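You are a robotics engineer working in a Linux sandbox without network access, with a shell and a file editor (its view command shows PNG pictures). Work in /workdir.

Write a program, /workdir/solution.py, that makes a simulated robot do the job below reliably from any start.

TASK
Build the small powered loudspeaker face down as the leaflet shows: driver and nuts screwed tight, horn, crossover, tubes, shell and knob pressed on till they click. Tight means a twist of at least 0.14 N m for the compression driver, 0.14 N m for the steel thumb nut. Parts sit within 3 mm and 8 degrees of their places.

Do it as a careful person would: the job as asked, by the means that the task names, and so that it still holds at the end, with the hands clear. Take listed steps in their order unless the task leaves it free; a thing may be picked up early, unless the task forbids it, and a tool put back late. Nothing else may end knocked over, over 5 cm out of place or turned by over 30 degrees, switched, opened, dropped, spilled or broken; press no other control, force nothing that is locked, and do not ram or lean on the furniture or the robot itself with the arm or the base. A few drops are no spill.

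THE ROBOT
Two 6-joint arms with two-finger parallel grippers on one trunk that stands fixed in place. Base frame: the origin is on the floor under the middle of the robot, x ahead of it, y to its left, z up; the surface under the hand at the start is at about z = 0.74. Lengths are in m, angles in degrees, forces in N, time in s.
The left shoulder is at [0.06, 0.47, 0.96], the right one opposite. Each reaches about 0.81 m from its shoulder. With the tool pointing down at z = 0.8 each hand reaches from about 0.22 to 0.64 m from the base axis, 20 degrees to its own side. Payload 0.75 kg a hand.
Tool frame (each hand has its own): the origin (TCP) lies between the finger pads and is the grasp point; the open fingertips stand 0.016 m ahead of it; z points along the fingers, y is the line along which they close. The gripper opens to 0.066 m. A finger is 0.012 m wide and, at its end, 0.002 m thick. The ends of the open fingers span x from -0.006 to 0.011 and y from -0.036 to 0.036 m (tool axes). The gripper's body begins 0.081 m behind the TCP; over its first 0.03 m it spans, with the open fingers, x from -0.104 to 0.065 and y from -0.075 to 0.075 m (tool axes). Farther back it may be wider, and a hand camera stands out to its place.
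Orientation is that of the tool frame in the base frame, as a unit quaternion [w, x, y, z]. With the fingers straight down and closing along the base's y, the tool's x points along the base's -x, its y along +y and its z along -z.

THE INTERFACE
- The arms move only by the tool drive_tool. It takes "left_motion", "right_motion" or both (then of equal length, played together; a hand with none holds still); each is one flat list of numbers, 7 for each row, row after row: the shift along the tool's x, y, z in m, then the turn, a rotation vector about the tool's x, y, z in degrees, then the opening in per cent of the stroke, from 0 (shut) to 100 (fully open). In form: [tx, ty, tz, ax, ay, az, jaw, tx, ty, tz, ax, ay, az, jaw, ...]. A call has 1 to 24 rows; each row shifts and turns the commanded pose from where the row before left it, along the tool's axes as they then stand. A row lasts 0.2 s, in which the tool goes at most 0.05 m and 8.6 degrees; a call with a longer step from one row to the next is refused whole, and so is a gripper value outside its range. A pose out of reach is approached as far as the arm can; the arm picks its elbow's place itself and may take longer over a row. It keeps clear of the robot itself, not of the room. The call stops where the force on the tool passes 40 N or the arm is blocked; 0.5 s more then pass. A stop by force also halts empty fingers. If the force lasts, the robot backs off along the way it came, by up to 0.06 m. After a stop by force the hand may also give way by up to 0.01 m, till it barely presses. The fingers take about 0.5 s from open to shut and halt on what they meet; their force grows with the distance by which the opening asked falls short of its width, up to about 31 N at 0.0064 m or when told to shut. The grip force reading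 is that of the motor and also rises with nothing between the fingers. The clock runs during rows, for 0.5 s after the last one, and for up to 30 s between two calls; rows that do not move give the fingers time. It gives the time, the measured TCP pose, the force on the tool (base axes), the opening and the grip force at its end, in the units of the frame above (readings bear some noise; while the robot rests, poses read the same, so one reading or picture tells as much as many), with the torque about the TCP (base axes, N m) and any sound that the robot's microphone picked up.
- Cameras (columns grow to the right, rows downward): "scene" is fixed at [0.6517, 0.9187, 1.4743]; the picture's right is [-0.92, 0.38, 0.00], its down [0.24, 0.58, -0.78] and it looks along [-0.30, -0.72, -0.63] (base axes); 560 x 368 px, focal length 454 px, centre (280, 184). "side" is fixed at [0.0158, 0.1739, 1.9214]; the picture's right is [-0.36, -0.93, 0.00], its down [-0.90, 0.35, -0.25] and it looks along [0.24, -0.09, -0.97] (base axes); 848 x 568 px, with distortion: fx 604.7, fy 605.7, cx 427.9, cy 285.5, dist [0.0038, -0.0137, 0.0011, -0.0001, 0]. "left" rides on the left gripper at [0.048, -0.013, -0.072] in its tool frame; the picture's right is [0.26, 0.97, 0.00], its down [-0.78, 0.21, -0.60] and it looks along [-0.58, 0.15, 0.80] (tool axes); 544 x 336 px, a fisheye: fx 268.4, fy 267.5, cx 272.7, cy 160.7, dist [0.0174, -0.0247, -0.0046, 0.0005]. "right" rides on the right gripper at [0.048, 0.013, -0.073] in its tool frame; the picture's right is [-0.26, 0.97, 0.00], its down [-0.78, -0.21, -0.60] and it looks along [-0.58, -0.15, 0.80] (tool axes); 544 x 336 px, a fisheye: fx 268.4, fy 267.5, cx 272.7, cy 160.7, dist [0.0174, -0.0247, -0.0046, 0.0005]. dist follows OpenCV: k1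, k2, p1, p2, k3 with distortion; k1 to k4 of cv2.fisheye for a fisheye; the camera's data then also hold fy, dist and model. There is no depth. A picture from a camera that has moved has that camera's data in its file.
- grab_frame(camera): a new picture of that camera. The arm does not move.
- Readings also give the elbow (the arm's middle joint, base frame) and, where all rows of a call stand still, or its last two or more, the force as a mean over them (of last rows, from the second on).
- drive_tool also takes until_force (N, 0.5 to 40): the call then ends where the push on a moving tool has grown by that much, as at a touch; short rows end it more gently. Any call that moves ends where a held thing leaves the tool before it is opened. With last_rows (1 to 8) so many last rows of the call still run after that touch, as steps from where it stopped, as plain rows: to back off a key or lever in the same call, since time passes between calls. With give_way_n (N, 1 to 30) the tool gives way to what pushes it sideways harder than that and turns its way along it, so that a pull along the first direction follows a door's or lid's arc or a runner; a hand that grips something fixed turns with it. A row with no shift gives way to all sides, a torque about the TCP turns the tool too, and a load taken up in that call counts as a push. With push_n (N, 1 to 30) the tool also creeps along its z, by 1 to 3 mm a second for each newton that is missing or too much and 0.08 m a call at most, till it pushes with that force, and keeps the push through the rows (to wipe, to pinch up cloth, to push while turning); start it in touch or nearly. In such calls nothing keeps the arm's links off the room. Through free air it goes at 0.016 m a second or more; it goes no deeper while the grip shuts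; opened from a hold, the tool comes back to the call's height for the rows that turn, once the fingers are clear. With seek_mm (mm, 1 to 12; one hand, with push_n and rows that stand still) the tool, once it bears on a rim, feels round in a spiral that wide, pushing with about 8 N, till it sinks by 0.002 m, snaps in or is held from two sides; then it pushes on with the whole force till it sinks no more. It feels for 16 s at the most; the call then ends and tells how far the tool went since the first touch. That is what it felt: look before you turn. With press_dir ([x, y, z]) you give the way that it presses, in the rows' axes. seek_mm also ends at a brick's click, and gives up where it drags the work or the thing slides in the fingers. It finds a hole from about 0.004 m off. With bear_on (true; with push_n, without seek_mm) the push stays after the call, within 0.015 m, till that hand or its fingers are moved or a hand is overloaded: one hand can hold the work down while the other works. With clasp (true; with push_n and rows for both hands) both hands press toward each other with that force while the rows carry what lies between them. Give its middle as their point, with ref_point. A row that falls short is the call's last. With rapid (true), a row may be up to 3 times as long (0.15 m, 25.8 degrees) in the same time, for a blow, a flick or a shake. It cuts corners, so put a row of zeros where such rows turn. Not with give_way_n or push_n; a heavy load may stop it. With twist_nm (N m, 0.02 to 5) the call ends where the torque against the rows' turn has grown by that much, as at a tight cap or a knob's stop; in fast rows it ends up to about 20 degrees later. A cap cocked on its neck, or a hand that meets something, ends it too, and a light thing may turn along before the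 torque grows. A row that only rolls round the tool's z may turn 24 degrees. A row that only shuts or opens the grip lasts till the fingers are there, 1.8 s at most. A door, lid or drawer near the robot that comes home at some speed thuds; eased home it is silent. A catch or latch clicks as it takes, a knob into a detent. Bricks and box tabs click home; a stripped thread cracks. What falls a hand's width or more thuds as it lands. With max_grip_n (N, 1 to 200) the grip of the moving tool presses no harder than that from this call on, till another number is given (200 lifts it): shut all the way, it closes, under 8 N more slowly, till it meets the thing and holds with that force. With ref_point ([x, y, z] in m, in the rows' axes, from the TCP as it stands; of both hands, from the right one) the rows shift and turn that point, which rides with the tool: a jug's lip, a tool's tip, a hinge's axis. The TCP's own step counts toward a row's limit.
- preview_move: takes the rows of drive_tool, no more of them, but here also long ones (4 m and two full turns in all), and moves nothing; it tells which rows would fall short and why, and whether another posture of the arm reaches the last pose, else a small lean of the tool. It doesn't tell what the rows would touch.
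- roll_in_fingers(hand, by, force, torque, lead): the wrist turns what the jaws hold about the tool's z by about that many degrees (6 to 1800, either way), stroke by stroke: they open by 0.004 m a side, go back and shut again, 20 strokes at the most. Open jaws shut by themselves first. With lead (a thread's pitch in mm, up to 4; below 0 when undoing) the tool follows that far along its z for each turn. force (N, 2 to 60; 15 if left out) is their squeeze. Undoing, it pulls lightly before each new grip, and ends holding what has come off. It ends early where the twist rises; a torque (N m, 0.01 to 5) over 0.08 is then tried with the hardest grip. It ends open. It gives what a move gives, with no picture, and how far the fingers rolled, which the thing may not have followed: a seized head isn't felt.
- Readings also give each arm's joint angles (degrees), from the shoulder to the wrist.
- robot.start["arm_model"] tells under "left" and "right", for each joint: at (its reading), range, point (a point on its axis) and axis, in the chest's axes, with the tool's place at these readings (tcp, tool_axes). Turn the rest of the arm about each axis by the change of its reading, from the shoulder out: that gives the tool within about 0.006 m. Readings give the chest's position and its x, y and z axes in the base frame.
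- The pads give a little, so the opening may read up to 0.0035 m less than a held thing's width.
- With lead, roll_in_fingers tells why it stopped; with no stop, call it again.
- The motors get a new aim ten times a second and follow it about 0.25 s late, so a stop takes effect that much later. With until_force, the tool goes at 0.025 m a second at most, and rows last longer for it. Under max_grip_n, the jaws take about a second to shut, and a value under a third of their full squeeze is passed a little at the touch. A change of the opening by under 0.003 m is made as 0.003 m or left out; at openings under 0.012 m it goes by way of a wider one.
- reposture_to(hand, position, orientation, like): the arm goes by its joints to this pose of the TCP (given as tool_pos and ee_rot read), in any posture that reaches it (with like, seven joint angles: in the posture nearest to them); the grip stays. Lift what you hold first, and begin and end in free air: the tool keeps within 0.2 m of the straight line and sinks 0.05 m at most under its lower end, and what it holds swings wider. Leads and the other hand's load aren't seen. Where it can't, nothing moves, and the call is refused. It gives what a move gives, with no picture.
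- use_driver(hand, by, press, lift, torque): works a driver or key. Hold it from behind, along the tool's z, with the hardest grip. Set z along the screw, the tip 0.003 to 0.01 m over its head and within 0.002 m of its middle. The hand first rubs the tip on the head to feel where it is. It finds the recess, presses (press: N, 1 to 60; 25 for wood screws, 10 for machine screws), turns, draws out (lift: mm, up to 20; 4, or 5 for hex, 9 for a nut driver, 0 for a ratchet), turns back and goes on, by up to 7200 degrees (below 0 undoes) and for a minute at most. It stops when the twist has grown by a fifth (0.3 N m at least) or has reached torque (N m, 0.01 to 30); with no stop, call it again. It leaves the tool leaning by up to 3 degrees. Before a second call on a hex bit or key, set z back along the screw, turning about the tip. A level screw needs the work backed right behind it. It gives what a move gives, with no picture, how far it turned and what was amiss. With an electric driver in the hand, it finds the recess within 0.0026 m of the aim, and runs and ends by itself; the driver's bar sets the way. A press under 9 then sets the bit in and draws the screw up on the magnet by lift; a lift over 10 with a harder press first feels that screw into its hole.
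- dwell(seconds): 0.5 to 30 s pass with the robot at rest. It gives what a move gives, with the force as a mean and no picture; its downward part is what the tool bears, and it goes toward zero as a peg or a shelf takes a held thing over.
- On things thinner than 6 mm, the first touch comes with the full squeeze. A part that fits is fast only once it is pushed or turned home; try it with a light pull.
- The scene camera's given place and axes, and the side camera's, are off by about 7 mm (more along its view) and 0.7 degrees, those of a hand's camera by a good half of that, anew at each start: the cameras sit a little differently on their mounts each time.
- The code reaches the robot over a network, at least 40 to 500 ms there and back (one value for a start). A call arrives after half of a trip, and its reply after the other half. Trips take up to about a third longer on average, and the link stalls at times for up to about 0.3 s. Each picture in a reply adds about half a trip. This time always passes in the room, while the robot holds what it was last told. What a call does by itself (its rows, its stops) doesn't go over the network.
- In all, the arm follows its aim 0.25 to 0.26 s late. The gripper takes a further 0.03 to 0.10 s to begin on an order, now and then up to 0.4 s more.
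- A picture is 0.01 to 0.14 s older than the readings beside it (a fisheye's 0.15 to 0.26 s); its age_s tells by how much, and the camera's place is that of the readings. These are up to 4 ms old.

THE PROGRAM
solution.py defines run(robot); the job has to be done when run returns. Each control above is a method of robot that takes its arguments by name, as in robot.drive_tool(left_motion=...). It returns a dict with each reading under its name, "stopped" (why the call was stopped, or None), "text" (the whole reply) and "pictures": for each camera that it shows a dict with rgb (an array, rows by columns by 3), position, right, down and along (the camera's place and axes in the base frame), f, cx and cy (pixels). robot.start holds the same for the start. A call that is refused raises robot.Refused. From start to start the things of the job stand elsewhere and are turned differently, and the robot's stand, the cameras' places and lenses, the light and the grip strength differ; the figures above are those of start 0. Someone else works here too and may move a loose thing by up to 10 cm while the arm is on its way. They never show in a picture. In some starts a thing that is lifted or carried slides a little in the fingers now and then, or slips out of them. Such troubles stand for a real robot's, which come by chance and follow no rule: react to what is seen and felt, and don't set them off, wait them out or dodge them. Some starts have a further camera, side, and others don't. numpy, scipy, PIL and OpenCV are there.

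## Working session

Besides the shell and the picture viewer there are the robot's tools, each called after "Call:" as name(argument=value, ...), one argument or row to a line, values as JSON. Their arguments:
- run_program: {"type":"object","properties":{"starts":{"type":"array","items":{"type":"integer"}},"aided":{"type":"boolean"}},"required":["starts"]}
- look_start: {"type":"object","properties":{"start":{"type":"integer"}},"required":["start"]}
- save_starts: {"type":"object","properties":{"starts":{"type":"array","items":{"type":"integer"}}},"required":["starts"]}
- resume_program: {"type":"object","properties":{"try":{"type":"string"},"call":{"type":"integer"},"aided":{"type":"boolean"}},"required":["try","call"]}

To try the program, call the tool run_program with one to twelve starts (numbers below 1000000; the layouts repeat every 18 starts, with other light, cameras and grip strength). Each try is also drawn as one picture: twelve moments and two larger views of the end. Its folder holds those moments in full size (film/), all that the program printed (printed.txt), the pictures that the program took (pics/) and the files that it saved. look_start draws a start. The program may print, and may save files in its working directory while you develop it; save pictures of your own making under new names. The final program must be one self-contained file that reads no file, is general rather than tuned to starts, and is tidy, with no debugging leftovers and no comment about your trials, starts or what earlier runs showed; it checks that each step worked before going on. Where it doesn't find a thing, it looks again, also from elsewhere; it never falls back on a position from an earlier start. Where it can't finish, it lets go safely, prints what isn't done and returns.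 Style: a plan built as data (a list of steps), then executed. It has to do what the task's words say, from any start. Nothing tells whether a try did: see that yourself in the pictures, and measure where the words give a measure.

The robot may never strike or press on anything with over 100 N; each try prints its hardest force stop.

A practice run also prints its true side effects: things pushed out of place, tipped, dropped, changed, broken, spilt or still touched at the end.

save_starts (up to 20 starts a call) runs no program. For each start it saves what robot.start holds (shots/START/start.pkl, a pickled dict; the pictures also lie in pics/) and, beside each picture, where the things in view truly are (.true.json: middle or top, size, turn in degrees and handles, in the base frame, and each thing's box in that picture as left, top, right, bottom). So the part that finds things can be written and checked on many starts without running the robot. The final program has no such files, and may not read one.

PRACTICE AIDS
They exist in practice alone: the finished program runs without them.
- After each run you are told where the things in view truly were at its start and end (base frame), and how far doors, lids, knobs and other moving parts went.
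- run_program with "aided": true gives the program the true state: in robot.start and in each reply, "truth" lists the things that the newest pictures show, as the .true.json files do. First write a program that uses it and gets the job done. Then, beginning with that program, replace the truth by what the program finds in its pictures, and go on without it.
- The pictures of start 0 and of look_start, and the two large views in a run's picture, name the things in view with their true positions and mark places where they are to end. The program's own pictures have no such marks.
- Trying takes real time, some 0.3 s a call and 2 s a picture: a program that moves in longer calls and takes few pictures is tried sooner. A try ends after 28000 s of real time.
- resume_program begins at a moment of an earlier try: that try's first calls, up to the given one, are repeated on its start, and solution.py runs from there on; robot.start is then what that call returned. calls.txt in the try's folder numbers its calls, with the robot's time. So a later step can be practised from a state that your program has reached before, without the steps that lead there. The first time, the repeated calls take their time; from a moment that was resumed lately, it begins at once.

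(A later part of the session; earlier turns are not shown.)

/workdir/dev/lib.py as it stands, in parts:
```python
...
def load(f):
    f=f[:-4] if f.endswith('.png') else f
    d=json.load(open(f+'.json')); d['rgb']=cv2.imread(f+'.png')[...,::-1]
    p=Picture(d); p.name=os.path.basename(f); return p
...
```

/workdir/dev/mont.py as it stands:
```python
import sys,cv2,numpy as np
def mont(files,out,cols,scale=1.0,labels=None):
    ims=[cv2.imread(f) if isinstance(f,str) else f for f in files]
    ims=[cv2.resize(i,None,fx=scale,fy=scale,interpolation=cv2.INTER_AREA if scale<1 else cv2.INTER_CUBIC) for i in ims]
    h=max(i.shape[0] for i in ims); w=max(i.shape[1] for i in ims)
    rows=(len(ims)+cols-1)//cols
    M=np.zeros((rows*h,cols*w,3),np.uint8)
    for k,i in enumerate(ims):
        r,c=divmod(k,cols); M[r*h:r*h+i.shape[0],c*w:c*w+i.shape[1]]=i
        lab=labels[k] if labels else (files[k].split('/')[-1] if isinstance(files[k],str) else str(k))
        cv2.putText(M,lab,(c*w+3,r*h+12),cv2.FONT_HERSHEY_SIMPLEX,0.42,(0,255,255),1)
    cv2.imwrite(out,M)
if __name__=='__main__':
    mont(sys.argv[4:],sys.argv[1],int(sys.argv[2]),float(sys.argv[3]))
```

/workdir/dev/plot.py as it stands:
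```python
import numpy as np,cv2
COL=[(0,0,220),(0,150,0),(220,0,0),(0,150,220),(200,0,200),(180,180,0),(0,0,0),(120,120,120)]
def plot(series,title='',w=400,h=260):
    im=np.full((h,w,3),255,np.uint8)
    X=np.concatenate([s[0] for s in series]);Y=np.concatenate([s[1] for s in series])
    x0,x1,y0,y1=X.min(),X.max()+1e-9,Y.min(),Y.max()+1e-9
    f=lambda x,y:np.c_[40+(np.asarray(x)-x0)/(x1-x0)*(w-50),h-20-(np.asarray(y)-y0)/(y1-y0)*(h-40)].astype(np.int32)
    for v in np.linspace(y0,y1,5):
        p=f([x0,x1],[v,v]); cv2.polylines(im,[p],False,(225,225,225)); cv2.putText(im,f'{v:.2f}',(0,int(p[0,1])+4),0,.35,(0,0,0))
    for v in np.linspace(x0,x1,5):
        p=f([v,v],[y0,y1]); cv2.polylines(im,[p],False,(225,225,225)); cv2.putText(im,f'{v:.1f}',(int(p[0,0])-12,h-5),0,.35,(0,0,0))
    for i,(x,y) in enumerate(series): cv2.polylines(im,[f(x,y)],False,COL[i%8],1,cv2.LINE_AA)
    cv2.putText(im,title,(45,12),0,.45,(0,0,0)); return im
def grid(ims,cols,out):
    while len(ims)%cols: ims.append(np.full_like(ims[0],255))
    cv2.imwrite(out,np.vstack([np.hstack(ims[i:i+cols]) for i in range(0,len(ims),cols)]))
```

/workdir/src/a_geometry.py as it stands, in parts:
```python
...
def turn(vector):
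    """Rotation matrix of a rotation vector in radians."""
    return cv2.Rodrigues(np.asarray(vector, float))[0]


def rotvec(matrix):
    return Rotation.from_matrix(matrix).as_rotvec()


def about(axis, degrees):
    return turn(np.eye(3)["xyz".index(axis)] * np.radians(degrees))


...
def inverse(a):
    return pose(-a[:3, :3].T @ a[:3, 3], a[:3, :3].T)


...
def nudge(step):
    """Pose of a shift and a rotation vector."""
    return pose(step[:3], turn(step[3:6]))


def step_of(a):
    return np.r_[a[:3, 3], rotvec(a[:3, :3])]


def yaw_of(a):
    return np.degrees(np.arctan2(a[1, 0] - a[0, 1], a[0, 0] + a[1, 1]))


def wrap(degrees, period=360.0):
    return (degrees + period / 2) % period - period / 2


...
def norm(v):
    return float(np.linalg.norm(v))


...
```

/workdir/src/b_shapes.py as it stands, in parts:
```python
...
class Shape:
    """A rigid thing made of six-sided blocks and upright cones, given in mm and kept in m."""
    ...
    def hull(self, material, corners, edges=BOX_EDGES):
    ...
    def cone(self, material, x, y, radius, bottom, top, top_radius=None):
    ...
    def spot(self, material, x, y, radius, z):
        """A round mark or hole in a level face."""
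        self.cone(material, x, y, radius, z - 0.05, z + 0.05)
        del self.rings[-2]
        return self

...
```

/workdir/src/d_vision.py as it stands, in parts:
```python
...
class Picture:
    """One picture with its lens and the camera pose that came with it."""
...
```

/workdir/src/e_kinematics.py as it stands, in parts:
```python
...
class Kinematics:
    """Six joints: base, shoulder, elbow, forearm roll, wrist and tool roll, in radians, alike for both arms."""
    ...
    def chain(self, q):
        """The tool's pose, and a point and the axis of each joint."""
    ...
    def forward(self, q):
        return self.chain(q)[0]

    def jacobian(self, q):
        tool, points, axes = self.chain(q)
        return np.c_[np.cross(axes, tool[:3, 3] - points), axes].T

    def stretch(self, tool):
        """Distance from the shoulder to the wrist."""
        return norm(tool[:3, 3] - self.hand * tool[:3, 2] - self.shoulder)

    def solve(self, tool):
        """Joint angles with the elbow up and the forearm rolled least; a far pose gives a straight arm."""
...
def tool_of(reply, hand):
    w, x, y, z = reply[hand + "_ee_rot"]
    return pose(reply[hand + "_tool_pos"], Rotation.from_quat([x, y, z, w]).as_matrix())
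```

View /workdir/view/a.png

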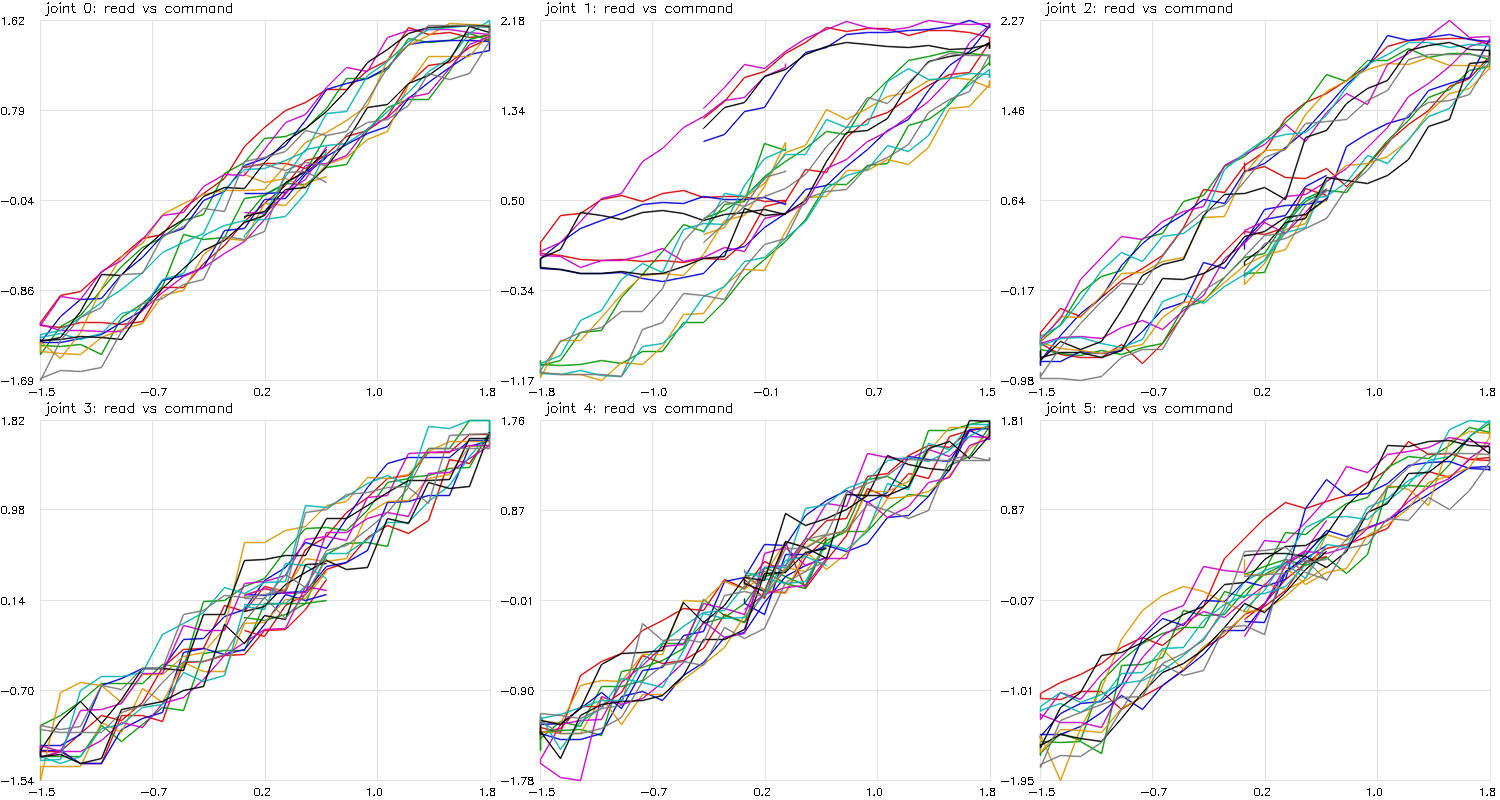

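```bash
cd /workdir/dev; cat > e5.py <<'EOF'
from lib import *
from plot import *
st=pickle.load(open(f'/workdir/shots/0/start.pkl','rb'))
def torque(K,q):
    T,pts,ax=K.chain(q)
    ms=[((pts[1]+pts[2])/2,0.8,1),((pts[2]+pts[4])/2,0.75,2),(pts[4]+(T[:3,3]-pts[4])*0.45,0.8,4)]
    return np.array([sum(m*9.81*np.cross(c-pts[j],[0,0,-1])@ax[j] for c,m,k in ms if j<=k or (j==3 and k==4)) for j in range(6)])
ser=[[] for j in range(6)]
for s in (0,1):
  o=pickle.load(open(f'/workdir/runs/008_start{s}/out.pkl','rb'))
  for h in('left','right'):
    K=Kinematics(st['arm_model'][h],np.array(st['chest position']))
    for part in (o[:54],o[54:]):
        c=np.array([a[1][h][0] for a in part]); q=np.array([a[1][h][1] for a in part]); L=np.degrees(c-q)
        up=L[[11,12,13,51,52,53]].mean(0); dn=L[31:38].mean(0)
        tau=np.array([K.jacobian(a[1][h][1]).T@np.r_[a[1][h][2],a[1][h][3]] for a in part])
        kp=[np.polyfit(np.radians(L[:,j]),tau[:,j],1) for j in range(6)]
        print(s,h,'g',torque(K,q[0]).round(2),'centre',((up+dn)/2).round(2),'half',np.abs((up-dn)/2).round(2),'kp',np.round([k[0] for k in kp]),'zero',np.round([np.degrees(-k[1]/k[0]) for k in kp],2))
        for j in range(6): ser[j].append((L[:,j],tau[:,j]))
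grid([plot(s,f'{j}: torque vs lead',500,350) for j,s in enumerate(ser)],3,'/workdir/view/a.png')
EOF
python3 e5.py
```

```text
0 left g [ 0.    7.18  3.19  0.   -0.02  0.  ] centre [-0.05 -1.21 -0.5   0.1  -0.14 -0.03] half [0.29 0.7  0.35 0.16 0.19 0.29] kp [  -8.   12. -119.  -18. -126.   -5.] zero [ 0.3  -1.4  -0.5   0.13 -0.05 -0.03]
0 left g [ 0.    3.05  2.98  0.   -0.01  0.  ] centre [ 0.02 -0.51 -0.55 -0.03  0.04  0.01] half [0.2  0.29 0.4  0.28 0.12 0.02] kp [-10.  20. -77. -15. -54.  -2.] zero [ 0.09 -0.69 -0.52  0.02 -0.07  0.1 ]
0 right g [ 0.    6.48  3.09 -0.   -0.01  0.  ] centre [ 0.06 -1.08 -0.55  0.01  0.04  0.07] half [0.26 0.6  0.32 0.23 0.1  0.16] kp [ -16.    8. -116.  -15. -105.   -4.] zero [ 0.21 -1.45 -0.54  0.08  0.01  0.13]
0 right g [ 0.    2.69  2.46 -0.   -0.01  0.  ] centre [ 0.08 -0.41 -0.42 -0.04 -0.02  0.08] half [0.26 0.34 0.4  0.23 0.17 0.2 ] kp [-12.  19. -88. -16. -71.  -4.] zero [ 0.19 -0.63 -0.38 -0.02 -0.01  0.07]
1 left g [ 0.    7.25  3.17 -0.   -0.02  0.  ] centre [-0.04 -1.18 -0.64  0.05  0.05 -0.07] half [0.31 0.72 0.42 0.21 0.08 0.18] kp [ -14.    3. -105.  -15.  -91.   -5.] zero [ 0.09 -2.82 -0.63  0.05 -0.02 -0.06]
1 left g [ 0.    3.05  2.98 -0.   -0.01  0.  ] centre [ 0.09 -0.5  -0.5  -0.1  -0.03  0.02] half [0.19 0.33 0.44 0.2  0.1  0.06] kp [-19.  22. -84. -10. -74.  -2.] zero [-0.01 -0.66 -0.48 -0.17 -0.09  0.01]
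1 right g [ 0.    6.48  3.09 -0.   -0.01  0.  ] centre [ 0.   -1.18 -0.35  0.   -0.07 -0.01] half [0.2  0.59 0.26 0.22 0.16 0.19] kp [-20.  -9. -85.  -9. -83.  -4.] zero [-0.01 -0.99 -0.4  -0.02 -0.06 -0.01]
1 right g [ 0.    2.67  2.47 -0.   -0.01  0.  ] centre [ 0.15 -0.48 -0.38 -0.09  0.03  0.27] half [0.2  0.27 0.32 0.18 0.19 0.11] kp [ -8.  18. -88. -10. -52.  -4.] zero [ 0.44 -0.74 -0.38  0.03 -0.03  0.14]
```

View /workdir/view/a.png

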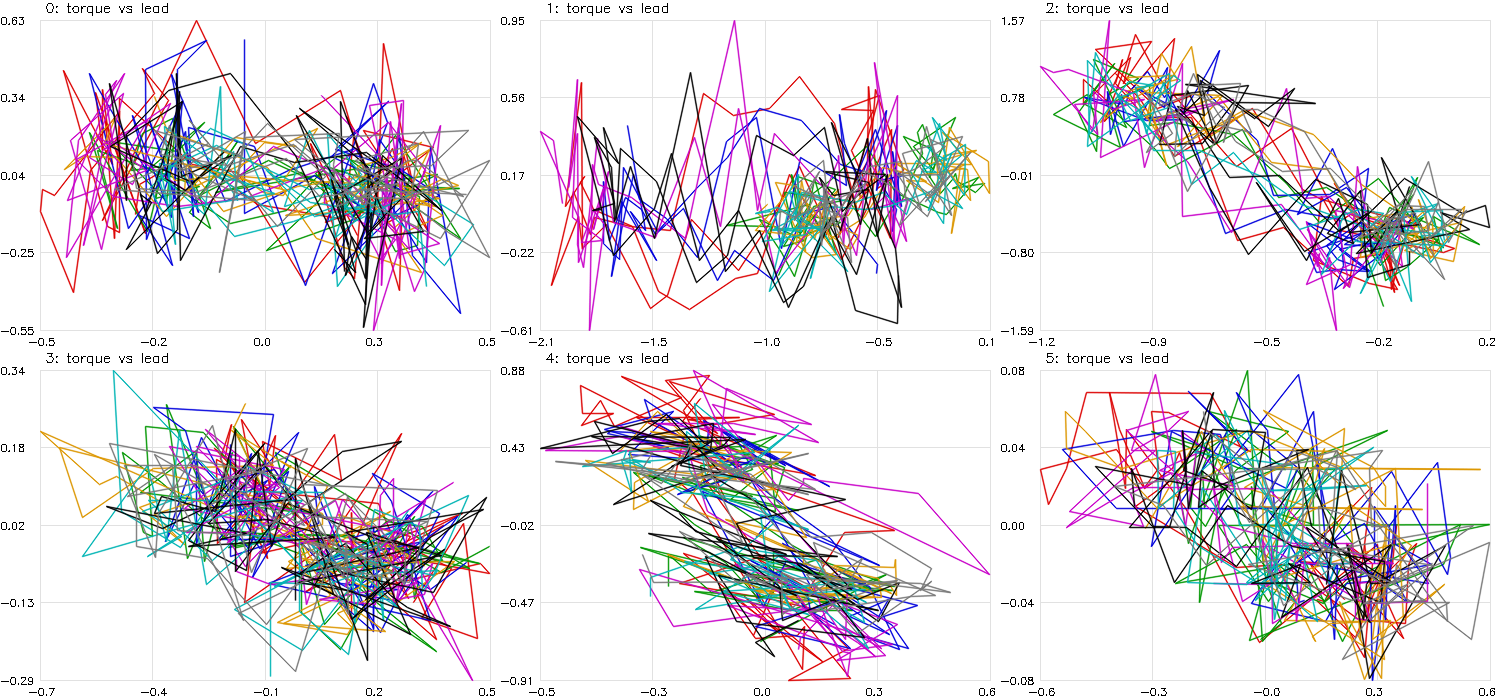

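```bash
cd /workdir
cat > src/c_parts.py <<'EOF'
# ---------------------------------------------------------------- parts

SIDES = (-1, 1)


def baffle_shape():
    shape = Shape().box("black", 0, 0, 290, 190, 0, 6).box("wood", 0, 0, 290, 190, 6, 19).spot("black", -68, 0, 52, 19)
    shape.box("black", 88, 0, 46, 66, 19, 19.1, edges=BOX_EDGES[4:8])
    for k in SIDES:
        shape.box("wood", 0, k * 86.7, 241, 2, 19, 25.5).box("wood", k * 135.6, 0, 2, 141, 19, 25.5)
        shape.cone("steel", -68 + k * 50, k * 50, 2, 19, 38).cone("white", -68 + k * 50, -k * 50, 2, 19, 30.5)
        shape.cone("white", 24, k * 47, 5, 19, 24.5).cone("white", 24, k * 47, 1.6, 24.5, 32)
        shape.box("black", 88 + k * 32.8, 0, 3.5, 60, 19, 25.3).box("black", 88, k * 42.7, 44, 3.5, 19, 25.3)
        shape.cone("black", 100, k * 64, 10.2, 19, 25.5)
    return shape


def woofer_shape():
    shape = Shape().box("plate", 0, 0, 120, 120, 0, 3.5).cone("black", 0, 0, 50.7, 3.5, 33, 20)
    shape.cone("brass", 0, 0, 25, 33, 34.5).cone("black", 0, 0, 25, 34.5, 54.5).cone("brass", 0, 0, 25, 54.5, 56)
    strut = np.array([(r + d, y, z) for r, z in ((55, 3.5), (24, 35)) for d, y in ((-3, -6), (0, -6), (0, 6), (-3, 6))])
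    for quarter in range(4):
        shape.hull("plate", strut @ about("z", 90 * quarter).T, [(1, 5), (2, 6), (1, 2)])
        shape.spot("steel", *(about("z", 90 * quarter) @ (50, 50, 0))[:2], 3.2, 3.5)
    return shape


def amplifier_shape():
    shape = Shape().box("plate", 0, 0, 176, 120, 12, 15).box("blue", -18, 0, 44, 80, 15, 33)
    shape.cone("steel", 37.5, 26.7, 2, 15, 24).spot("steel", 37.5, 26.7, 5.3, 15).spot("black", 36.5, -28, 12, 15)
    for k in SIDES:
        shape.spot("steel", k * 77, 0, 2.9, 15)
    return shape


def horn_shape():
    shape = Shape().box("grey", 0, 0, 60, 80, 0, 3.3).box("grey", 0, 0, 52, 72, 3.3, 21.8, (22, 22))
    shape.cone("black", 0, 0, 15, 21.8, 36.2).cone("brass", 0, 0, 12.5, 36.2, 43)
    return shape.cone("brass", 0, 0, 12.5, 43, 45, 9)


def crossover_shape():
    shape = Shape().box("green", 0, 0, 30, 110, 0, 1.7).cone("copper", 0, 0, 11.6, 1.7, 19)
    shape.cone("green", 0, 0, 13.1, 19, 20)
    for k in SIDES:
        shape.box("yellow", 0, k * 27, 21, 11.2, 1.7, 13.7).spot("steel", 0, k * 47, 2, 1.7)
    return shape


def shell_shape():
    shape = Shape().box("orange", 171.5, 0, 9, 104, 51, 68)
    for k in SIDES:
        shape.box("shell", k * 104, 0, 82, 190, 90, 92.3).box("shell", 0, k * 72.2, 126, 45.6, 90, 92.3)
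        shape.box("shell", 0, k * 92.5, 290, 5, 0, 90).box("shell", k * 142.5, 0, 5, 180, 0, 90)
        shape.cone("steel", k * 77, 0, 2, 92.3, 110).box("orange", 156, k * 46.5, 22, 11, 51, 68)
    return shape


SHAPES = {
    "baffle": baffle_shape(), "woofer": woofer_shape(), "amplifier": amplifier_shape(), "horn": horn_shape(),
    "crossover": crossover_shape(), "shell": shell_shape(),
    "driver": Shape().cone("steel", 0, 0, 24.4, 0, 11.6).cone("black", 0, 0, 26, 11.6, 22.8).cone(
        "steel", 0, 0, 24.4, 22.8, 28),
    "nut": Shape().cone("steel", 0, 0, 7.5, 0, 12).cone("steel", 0, 0, 10.5, 12, 22).spot("bore", 0, 0, 2.6, 22),
    "knob": Shape().cone("yellow", 0, 0, 11, 0, 17),
    "tube": Shape().cone("red", 0, 0, 13.2, 0, 55).spot("black", 0, 0, 11, 0).spot("black", 0, 0, 11, 55),
}
FINGER_TIP = [(-19.6, 5, -35), (18.5, 5, -35), (18.5, 24.1, -35), (-19.6, 24.1, -35),
              (-1.6, 0.1, 16), (8.5, 0.1, 16), (8.5, 1.7, 16), (-1.6, 1.7, 16)]
FINGER_ROOT = [(-32, 8, -66), (30, 8, -66), (30, 40, -66), (-32, 40, -66), *FINGER_TIP[:4]]
FINGER = Shape().hull("finger", FINGER_TIP, BOX_EDGES[4:]).hull("finger", FINGER_ROOT, [])
MIRROR = np.diag([1.0, -1.0, 1.0, 1.0])
EOF
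cat > src/f_belief.py <<'EOF'
# ---------------------------------------------------------------- belief

TABLE = 0.74


def spread_of(shift, degrees):
    return np.r_[np.broadcast_to(shift, 3) * MM, np.radians(np.broadcast_to(degrees, 3))]


class Belief:
    """One normal distribution over the errors of both arms and of the poses of all things."""

    def __init__(self):
        self.mean, self.cov = np.zeros(0), np.zeros((0, 0))

    def add(self, spread):
        slot = np.arange(len(spread)) + len(self.mean)
        self.mean, self.cov = np.pad(self.mean, (0, len(slot))), np.pad(self.cov, (0, len(slot)))
        self.loosen(slot, spread)
        return slot

    def loosen(self, slot, spread, keep=1.0):
        self.mean[slot] *= keep
        self.cov[slot] *= keep
        self.cov[:, slot] *= keep
        self.cov[slot, slot] += np.square(spread) + 1e-12

    def revise(self, slot, step, cov):
        """Takes over a better estimate of some values, and what follows from it for the others."""
        before = self.cov[np.ix_(slot, slot)]
        gain = np.linalg.solve(before, self.cov[slot]).T
        self.mean = self.mean + gain @ step
        self.cov = self.cov + gain @ (cov - before) @ gain.T
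        self.cov = (self.cov + self.cov.T) / 2 + 1e-14 * np.eye(len(self.mean))


class Thing:
    """A part that rests on the table or rides on a hand or on another part."""

    def __init__(self, belief, kind, place, spread):
        self.belief, self.kind, self.shape = belief, kind, SHAPES[kind]
        self.slot = belief.add(spread)
        self.parent, self.anchor = None, place

    def pose(self, values=None):
        step = (self.belief.mean if values is None else values)[self.slot]
        local = pose(self.anchor[:3, 3] + step[:3], turn(step[3:]) @ self.anchor[:3, :3])
        return self.parent.pose(values) @ local if self.parent else local

    def slots(self):
        return [*self.slot, *(self.parent.slots() if self.parent else ())]

    def put(self, parent, anchor, spread):
        self.parent, self.anchor = parent, anchor
        self.belief.loosen(self.slot, spread, keep=0.0)
EOF
python3 - <<'EOF'
import re
s=open('/workdir/src/e_kinematics.py').read()
s=s.replace('''    def stretch(self, tool):''','''    def weight(self, q, load=0.0):
        """Torque of gravity on each joint, with a load in kg at the TCP."""
        tool, points, axes = self.chain(q)
        masses = np.array([0.8, 0.75, 0.8, load])
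        centres = np.array([(points[1] + points[2]) / 2, (points[2] + points[4]) / 2,
                            0.55 * points[4] + 0.45 * tool[:3, 3], tool[:3, 3]])
        borne = masses * (np.arange(6)[:, None] <= (1, 2, 4, 5))
        arms = borne @ centres - borne.sum(1)[:, None] * points
        return 9.81 * (axes[:, 1] * arms[:, 0] - axes[:, 0] * arms[:, 1])

    def stretch(self, tool):''')
open('/workdir/src/e_kinematics.py','w').write(s)
EOF
cat > src/g_arm.py <<'EOF'
# ---------------------------------------------------------------- arms

STROKE = 0.066
SOFTNESS = np.radians([0.17, 0.168, 0.168, 0.6, 0.6, 0.0])
FRICTION = np.radians([0.24, 0.05, 0.05, 0.2, 0.13, 0.15])
LOAD_FRICTION = np.radians([0.0, 0.088, 0.1, 0.1, 0.1, 0.0])
SLACK = np.radians([0.07, 0.07, 0.07, 0.15, 0.15, 0.25])
MOST_ROWS = 24


class Trouble(Exception):
    """A step did not go as it should."""


class Arm:
    """One arm: where it truly is by its readings and their estimated errors, and how to get it somewhere."""

    def __init__(self, robot, belief, hand):
        start = robot.start
        self.robot, self.belief, self.hand = robot, belief, hand
        self.kinematics = Kinematics(start["arm_model"][hand], np.array(start["chest position"]))
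        self.mount = inverse(tool_of(start, hand)) @ Picture(start["pictures"][hand]).read
        self.offsets = belief.add(np.radians([0.9, 0.9, 1.2, 2.5, 2.2, 3.2]))
        self.sag = belief.add(np.radians([0.03, 0.06]))
        self.stand = belief.add(spread_of(2.0, (0.25, 0.25, 0.01)))
        self.reach = belief.add(np.array([0.3, 0.3, 1.5]) * MM)
        self.slack = belief.add(SLACK)
        self.seat = belief.add(spread_of(3.0, 0.3))
        self.held, self.load, self.jaw = None, 0.0, 100.0
        self.q = self.kinematics.solve(tool_of(start, hand))
        self.aim = self.q + self.lead(self.q, 0)
        self.note(start)

    def note(self, reply):
        q = self.kinematics.solve(tool_of(reply, self.hand))
        moved = np.degrees(np.abs(q - self.q)).max()
        keep = np.exp(-moved / 12) * (0.85 if moved > 0.15 else 1.0)
        self.belief.loosen(self.slack, SLACK * np.sqrt(1 - keep ** 2), keep)
        self.q, self.opening, self.reply = q, reply[self.hand + "_grip_width"], reply
        self.torque = self.kinematics.weight(q, self.load)

    def slots(self):
        return [*self.offsets, *self.sag, *self.stand, *self.reach, *self.slack]

    def frames(self, values, torque):
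        """Joint errors, and the errors before the shoulder and after the last joint."""
        errors = values[self.offsets] + values[self.slack]
        errors[1:3] += values[self.sag] * torque[1:3]
        shoulder = self.kinematics.shoulder
        return errors, pose(shoulder) @ nudge(values[self.stand]) @ pose(-shoulder), pose(values[self.reach])

    def pose(self, values=None):
        errors, before, after = self.frames(self.belief.mean if values is None else values, self.torque)
        return before @ self.kinematics.forward(self.q + errors) @ after

    def camera_seat(self, values=None):
        step = (self.belief.mean if values is None else values)[self.seat]
        return pose(step[:3]) @ self.mount @ pose(rotation=turn(step[3:]))

    def camera(self, values=None):
        return self.pose(values) @ self.camera_seat(values)

    def joints_for(self, tool):
        """What the joints read when the tool is truly there."""
        torque = self.kinematics.weight(self.kinematics.solve(tool), self.load)
        errors, before, after = self.frames(self.belief.mean, torque)
        return self.kinematics.solve(inverse(before) @ tool @ inverse(after)) - errors

    def lead(self, q, way):
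        """How far the command is ahead of joints that move this way."""
        torque = self.kinematics.weight(q, self.load)
        return way * (FRICTION + LOAD_FRICTION * np.abs(torque)) - SOFTNESS * torque

    def call(self, control, **arguments):
        reply = getattr(self.robot, control)(**arguments)
        self.note(reply)
        return reply

    def drive(self, rows, **options):
        return self.call("drive_tool", **{self.hand + "_motion": [float(v) for row in rows for v in row]}, **options)

    def follow(self, path, rest=0, **options):
        """Leads the joint readings along a path, with the command ahead by the joints' sag and friction."""
        rows, way, last, aim = [], np.zeros(6), self.q, self.aim
        command = self.kinematics.forward(aim)
        for q in path:
            going = np.abs(q - last) > np.radians(0.06)
            way, last = np.where(going, np.sign(q - last), way), np.where(going, q, last)
            aim = np.where(way != 0, q + self.lead(q, way), aim + self.lead(q, 0) - self.lead(last, 0))
            step = inverse(command) @ self.kinematics.forward(aim)
            rows += split_step(step, self.jaw)
            command = command @ step
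        rows += [[0] * 6 + [self.jaw]] * rest
        before = self.q
        for first in range(0, len(rows), MOST_ROWS):
            reply = self.drive(rows[first:first + MOST_ROWS], **options)
            if reply["stopped"]:
                break
        moved = (np.abs(self.q - before) > np.radians(0.2)) | bool(reply["stopped"])
        self.aim = np.clip(aim, self.q + 1.5 * self.lead(self.q, -1) - 0.5 * self.lead(self.q, 1),
                           self.q + 1.5 * self.lead(self.q, 1) - 0.5 * self.lead(self.q, -1))
        self.aim = np.where(moved & (way != 0), self.q + self.lead(self.q, way), self.aim)
        return reply

    def path_to(self, tool, start, stride, degrees=7.0):
        """Joint path on which the wrist goes straight and the tool turns about the vertical as far as it can."""
        kinematics, goal = self.kinematics, self.joints_for(tool)
        a, b = kinematics.forward(start), kinematics.forward(goal)
        change = b[:3, :3] @ a[:3, :3].T
        tilt = rotvec(about("z", -yaw_of(change)) @ change)
        wrists = [p[:3, 3] - kinematics.hand * p[:3, 2] for p in (a, b)]
        rolled = np.degrees(goal[0] - start[0] - goal[5] + start[5] - goal[3] * np.cos(goal[4])
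                            + start[3] * np.cos(start[4]))
        yaw = rolled + wrap(yaw_of(change) - rolled)
        count = int(np.ceil(1.25 * max(norm(b[:3, 3] - a[:3, 3]) / stride,
                                       np.hypot(yaw, np.degrees(norm(tilt))) / degrees, 0.1)))
        path = []
        for share in np.arange(1, count + 1) / count:
            share = 0.5 * share + 0.25 * (1 - np.cos(np.pi * share))
            rotation = about("z", share * yaw) @ turn(share * tilt) @ a[:3, :3]
            wrist = wrists[0] + share * (wrists[1] - wrists[0])
            q = kinematics.solve(pose(wrist + kinematics.hand * rotation[:, 2], rotation))
            expected = start[5] + share * (goal[5] - start[5])
            q[5] = expected + np.radians(wrap(np.degrees(q[5] - expected)))
            path.append(q)
        return path

    def move(self, *tools, stride=0.04, rest=0, **options):
        path = [self.q]
        for tool in tools:
            path += self.path_to(tool, path[-1], stride)
        return self.follow(path[1:], rest, **options)

    def miss(self, tool):
        """Distance and angle from the tool to a pose."""
        step = step_of(inverse(self.pose()) @ tool)
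        return norm(step[:3]), float(np.degrees(norm(step[3:])))

    def settle(self, tool, within=0.8 * MM, tries=3):
        for _ in range(tries):
            distance, angle = self.miss(tool)
            if distance < within and angle < 0.7:
                break
            self.move(tool, stride=0.01, rest=1)

    def grip(self, opening, force=200):
        self.jaw = float(np.clip(100 * opening / STROKE, 0, 100))
        return self.drive([[0] * 6 + [self.jaw]], max_grip_n=force)


def split_step(step, jaw):
    """Rows short enough for the robot that make up a step of the tool."""
    spin = rotvec(step[:3, :3])
    count = int(max(norm(step[:3, 3]) / 0.049, np.degrees(norm(spin)) / 8.5)) + 1
    return [[*(turn(-spin * i / count) @ step[:3, 3] / count), *np.degrees(spin / count), jaw] for i in range(count)]
EOF
```

```text
(no output)
```

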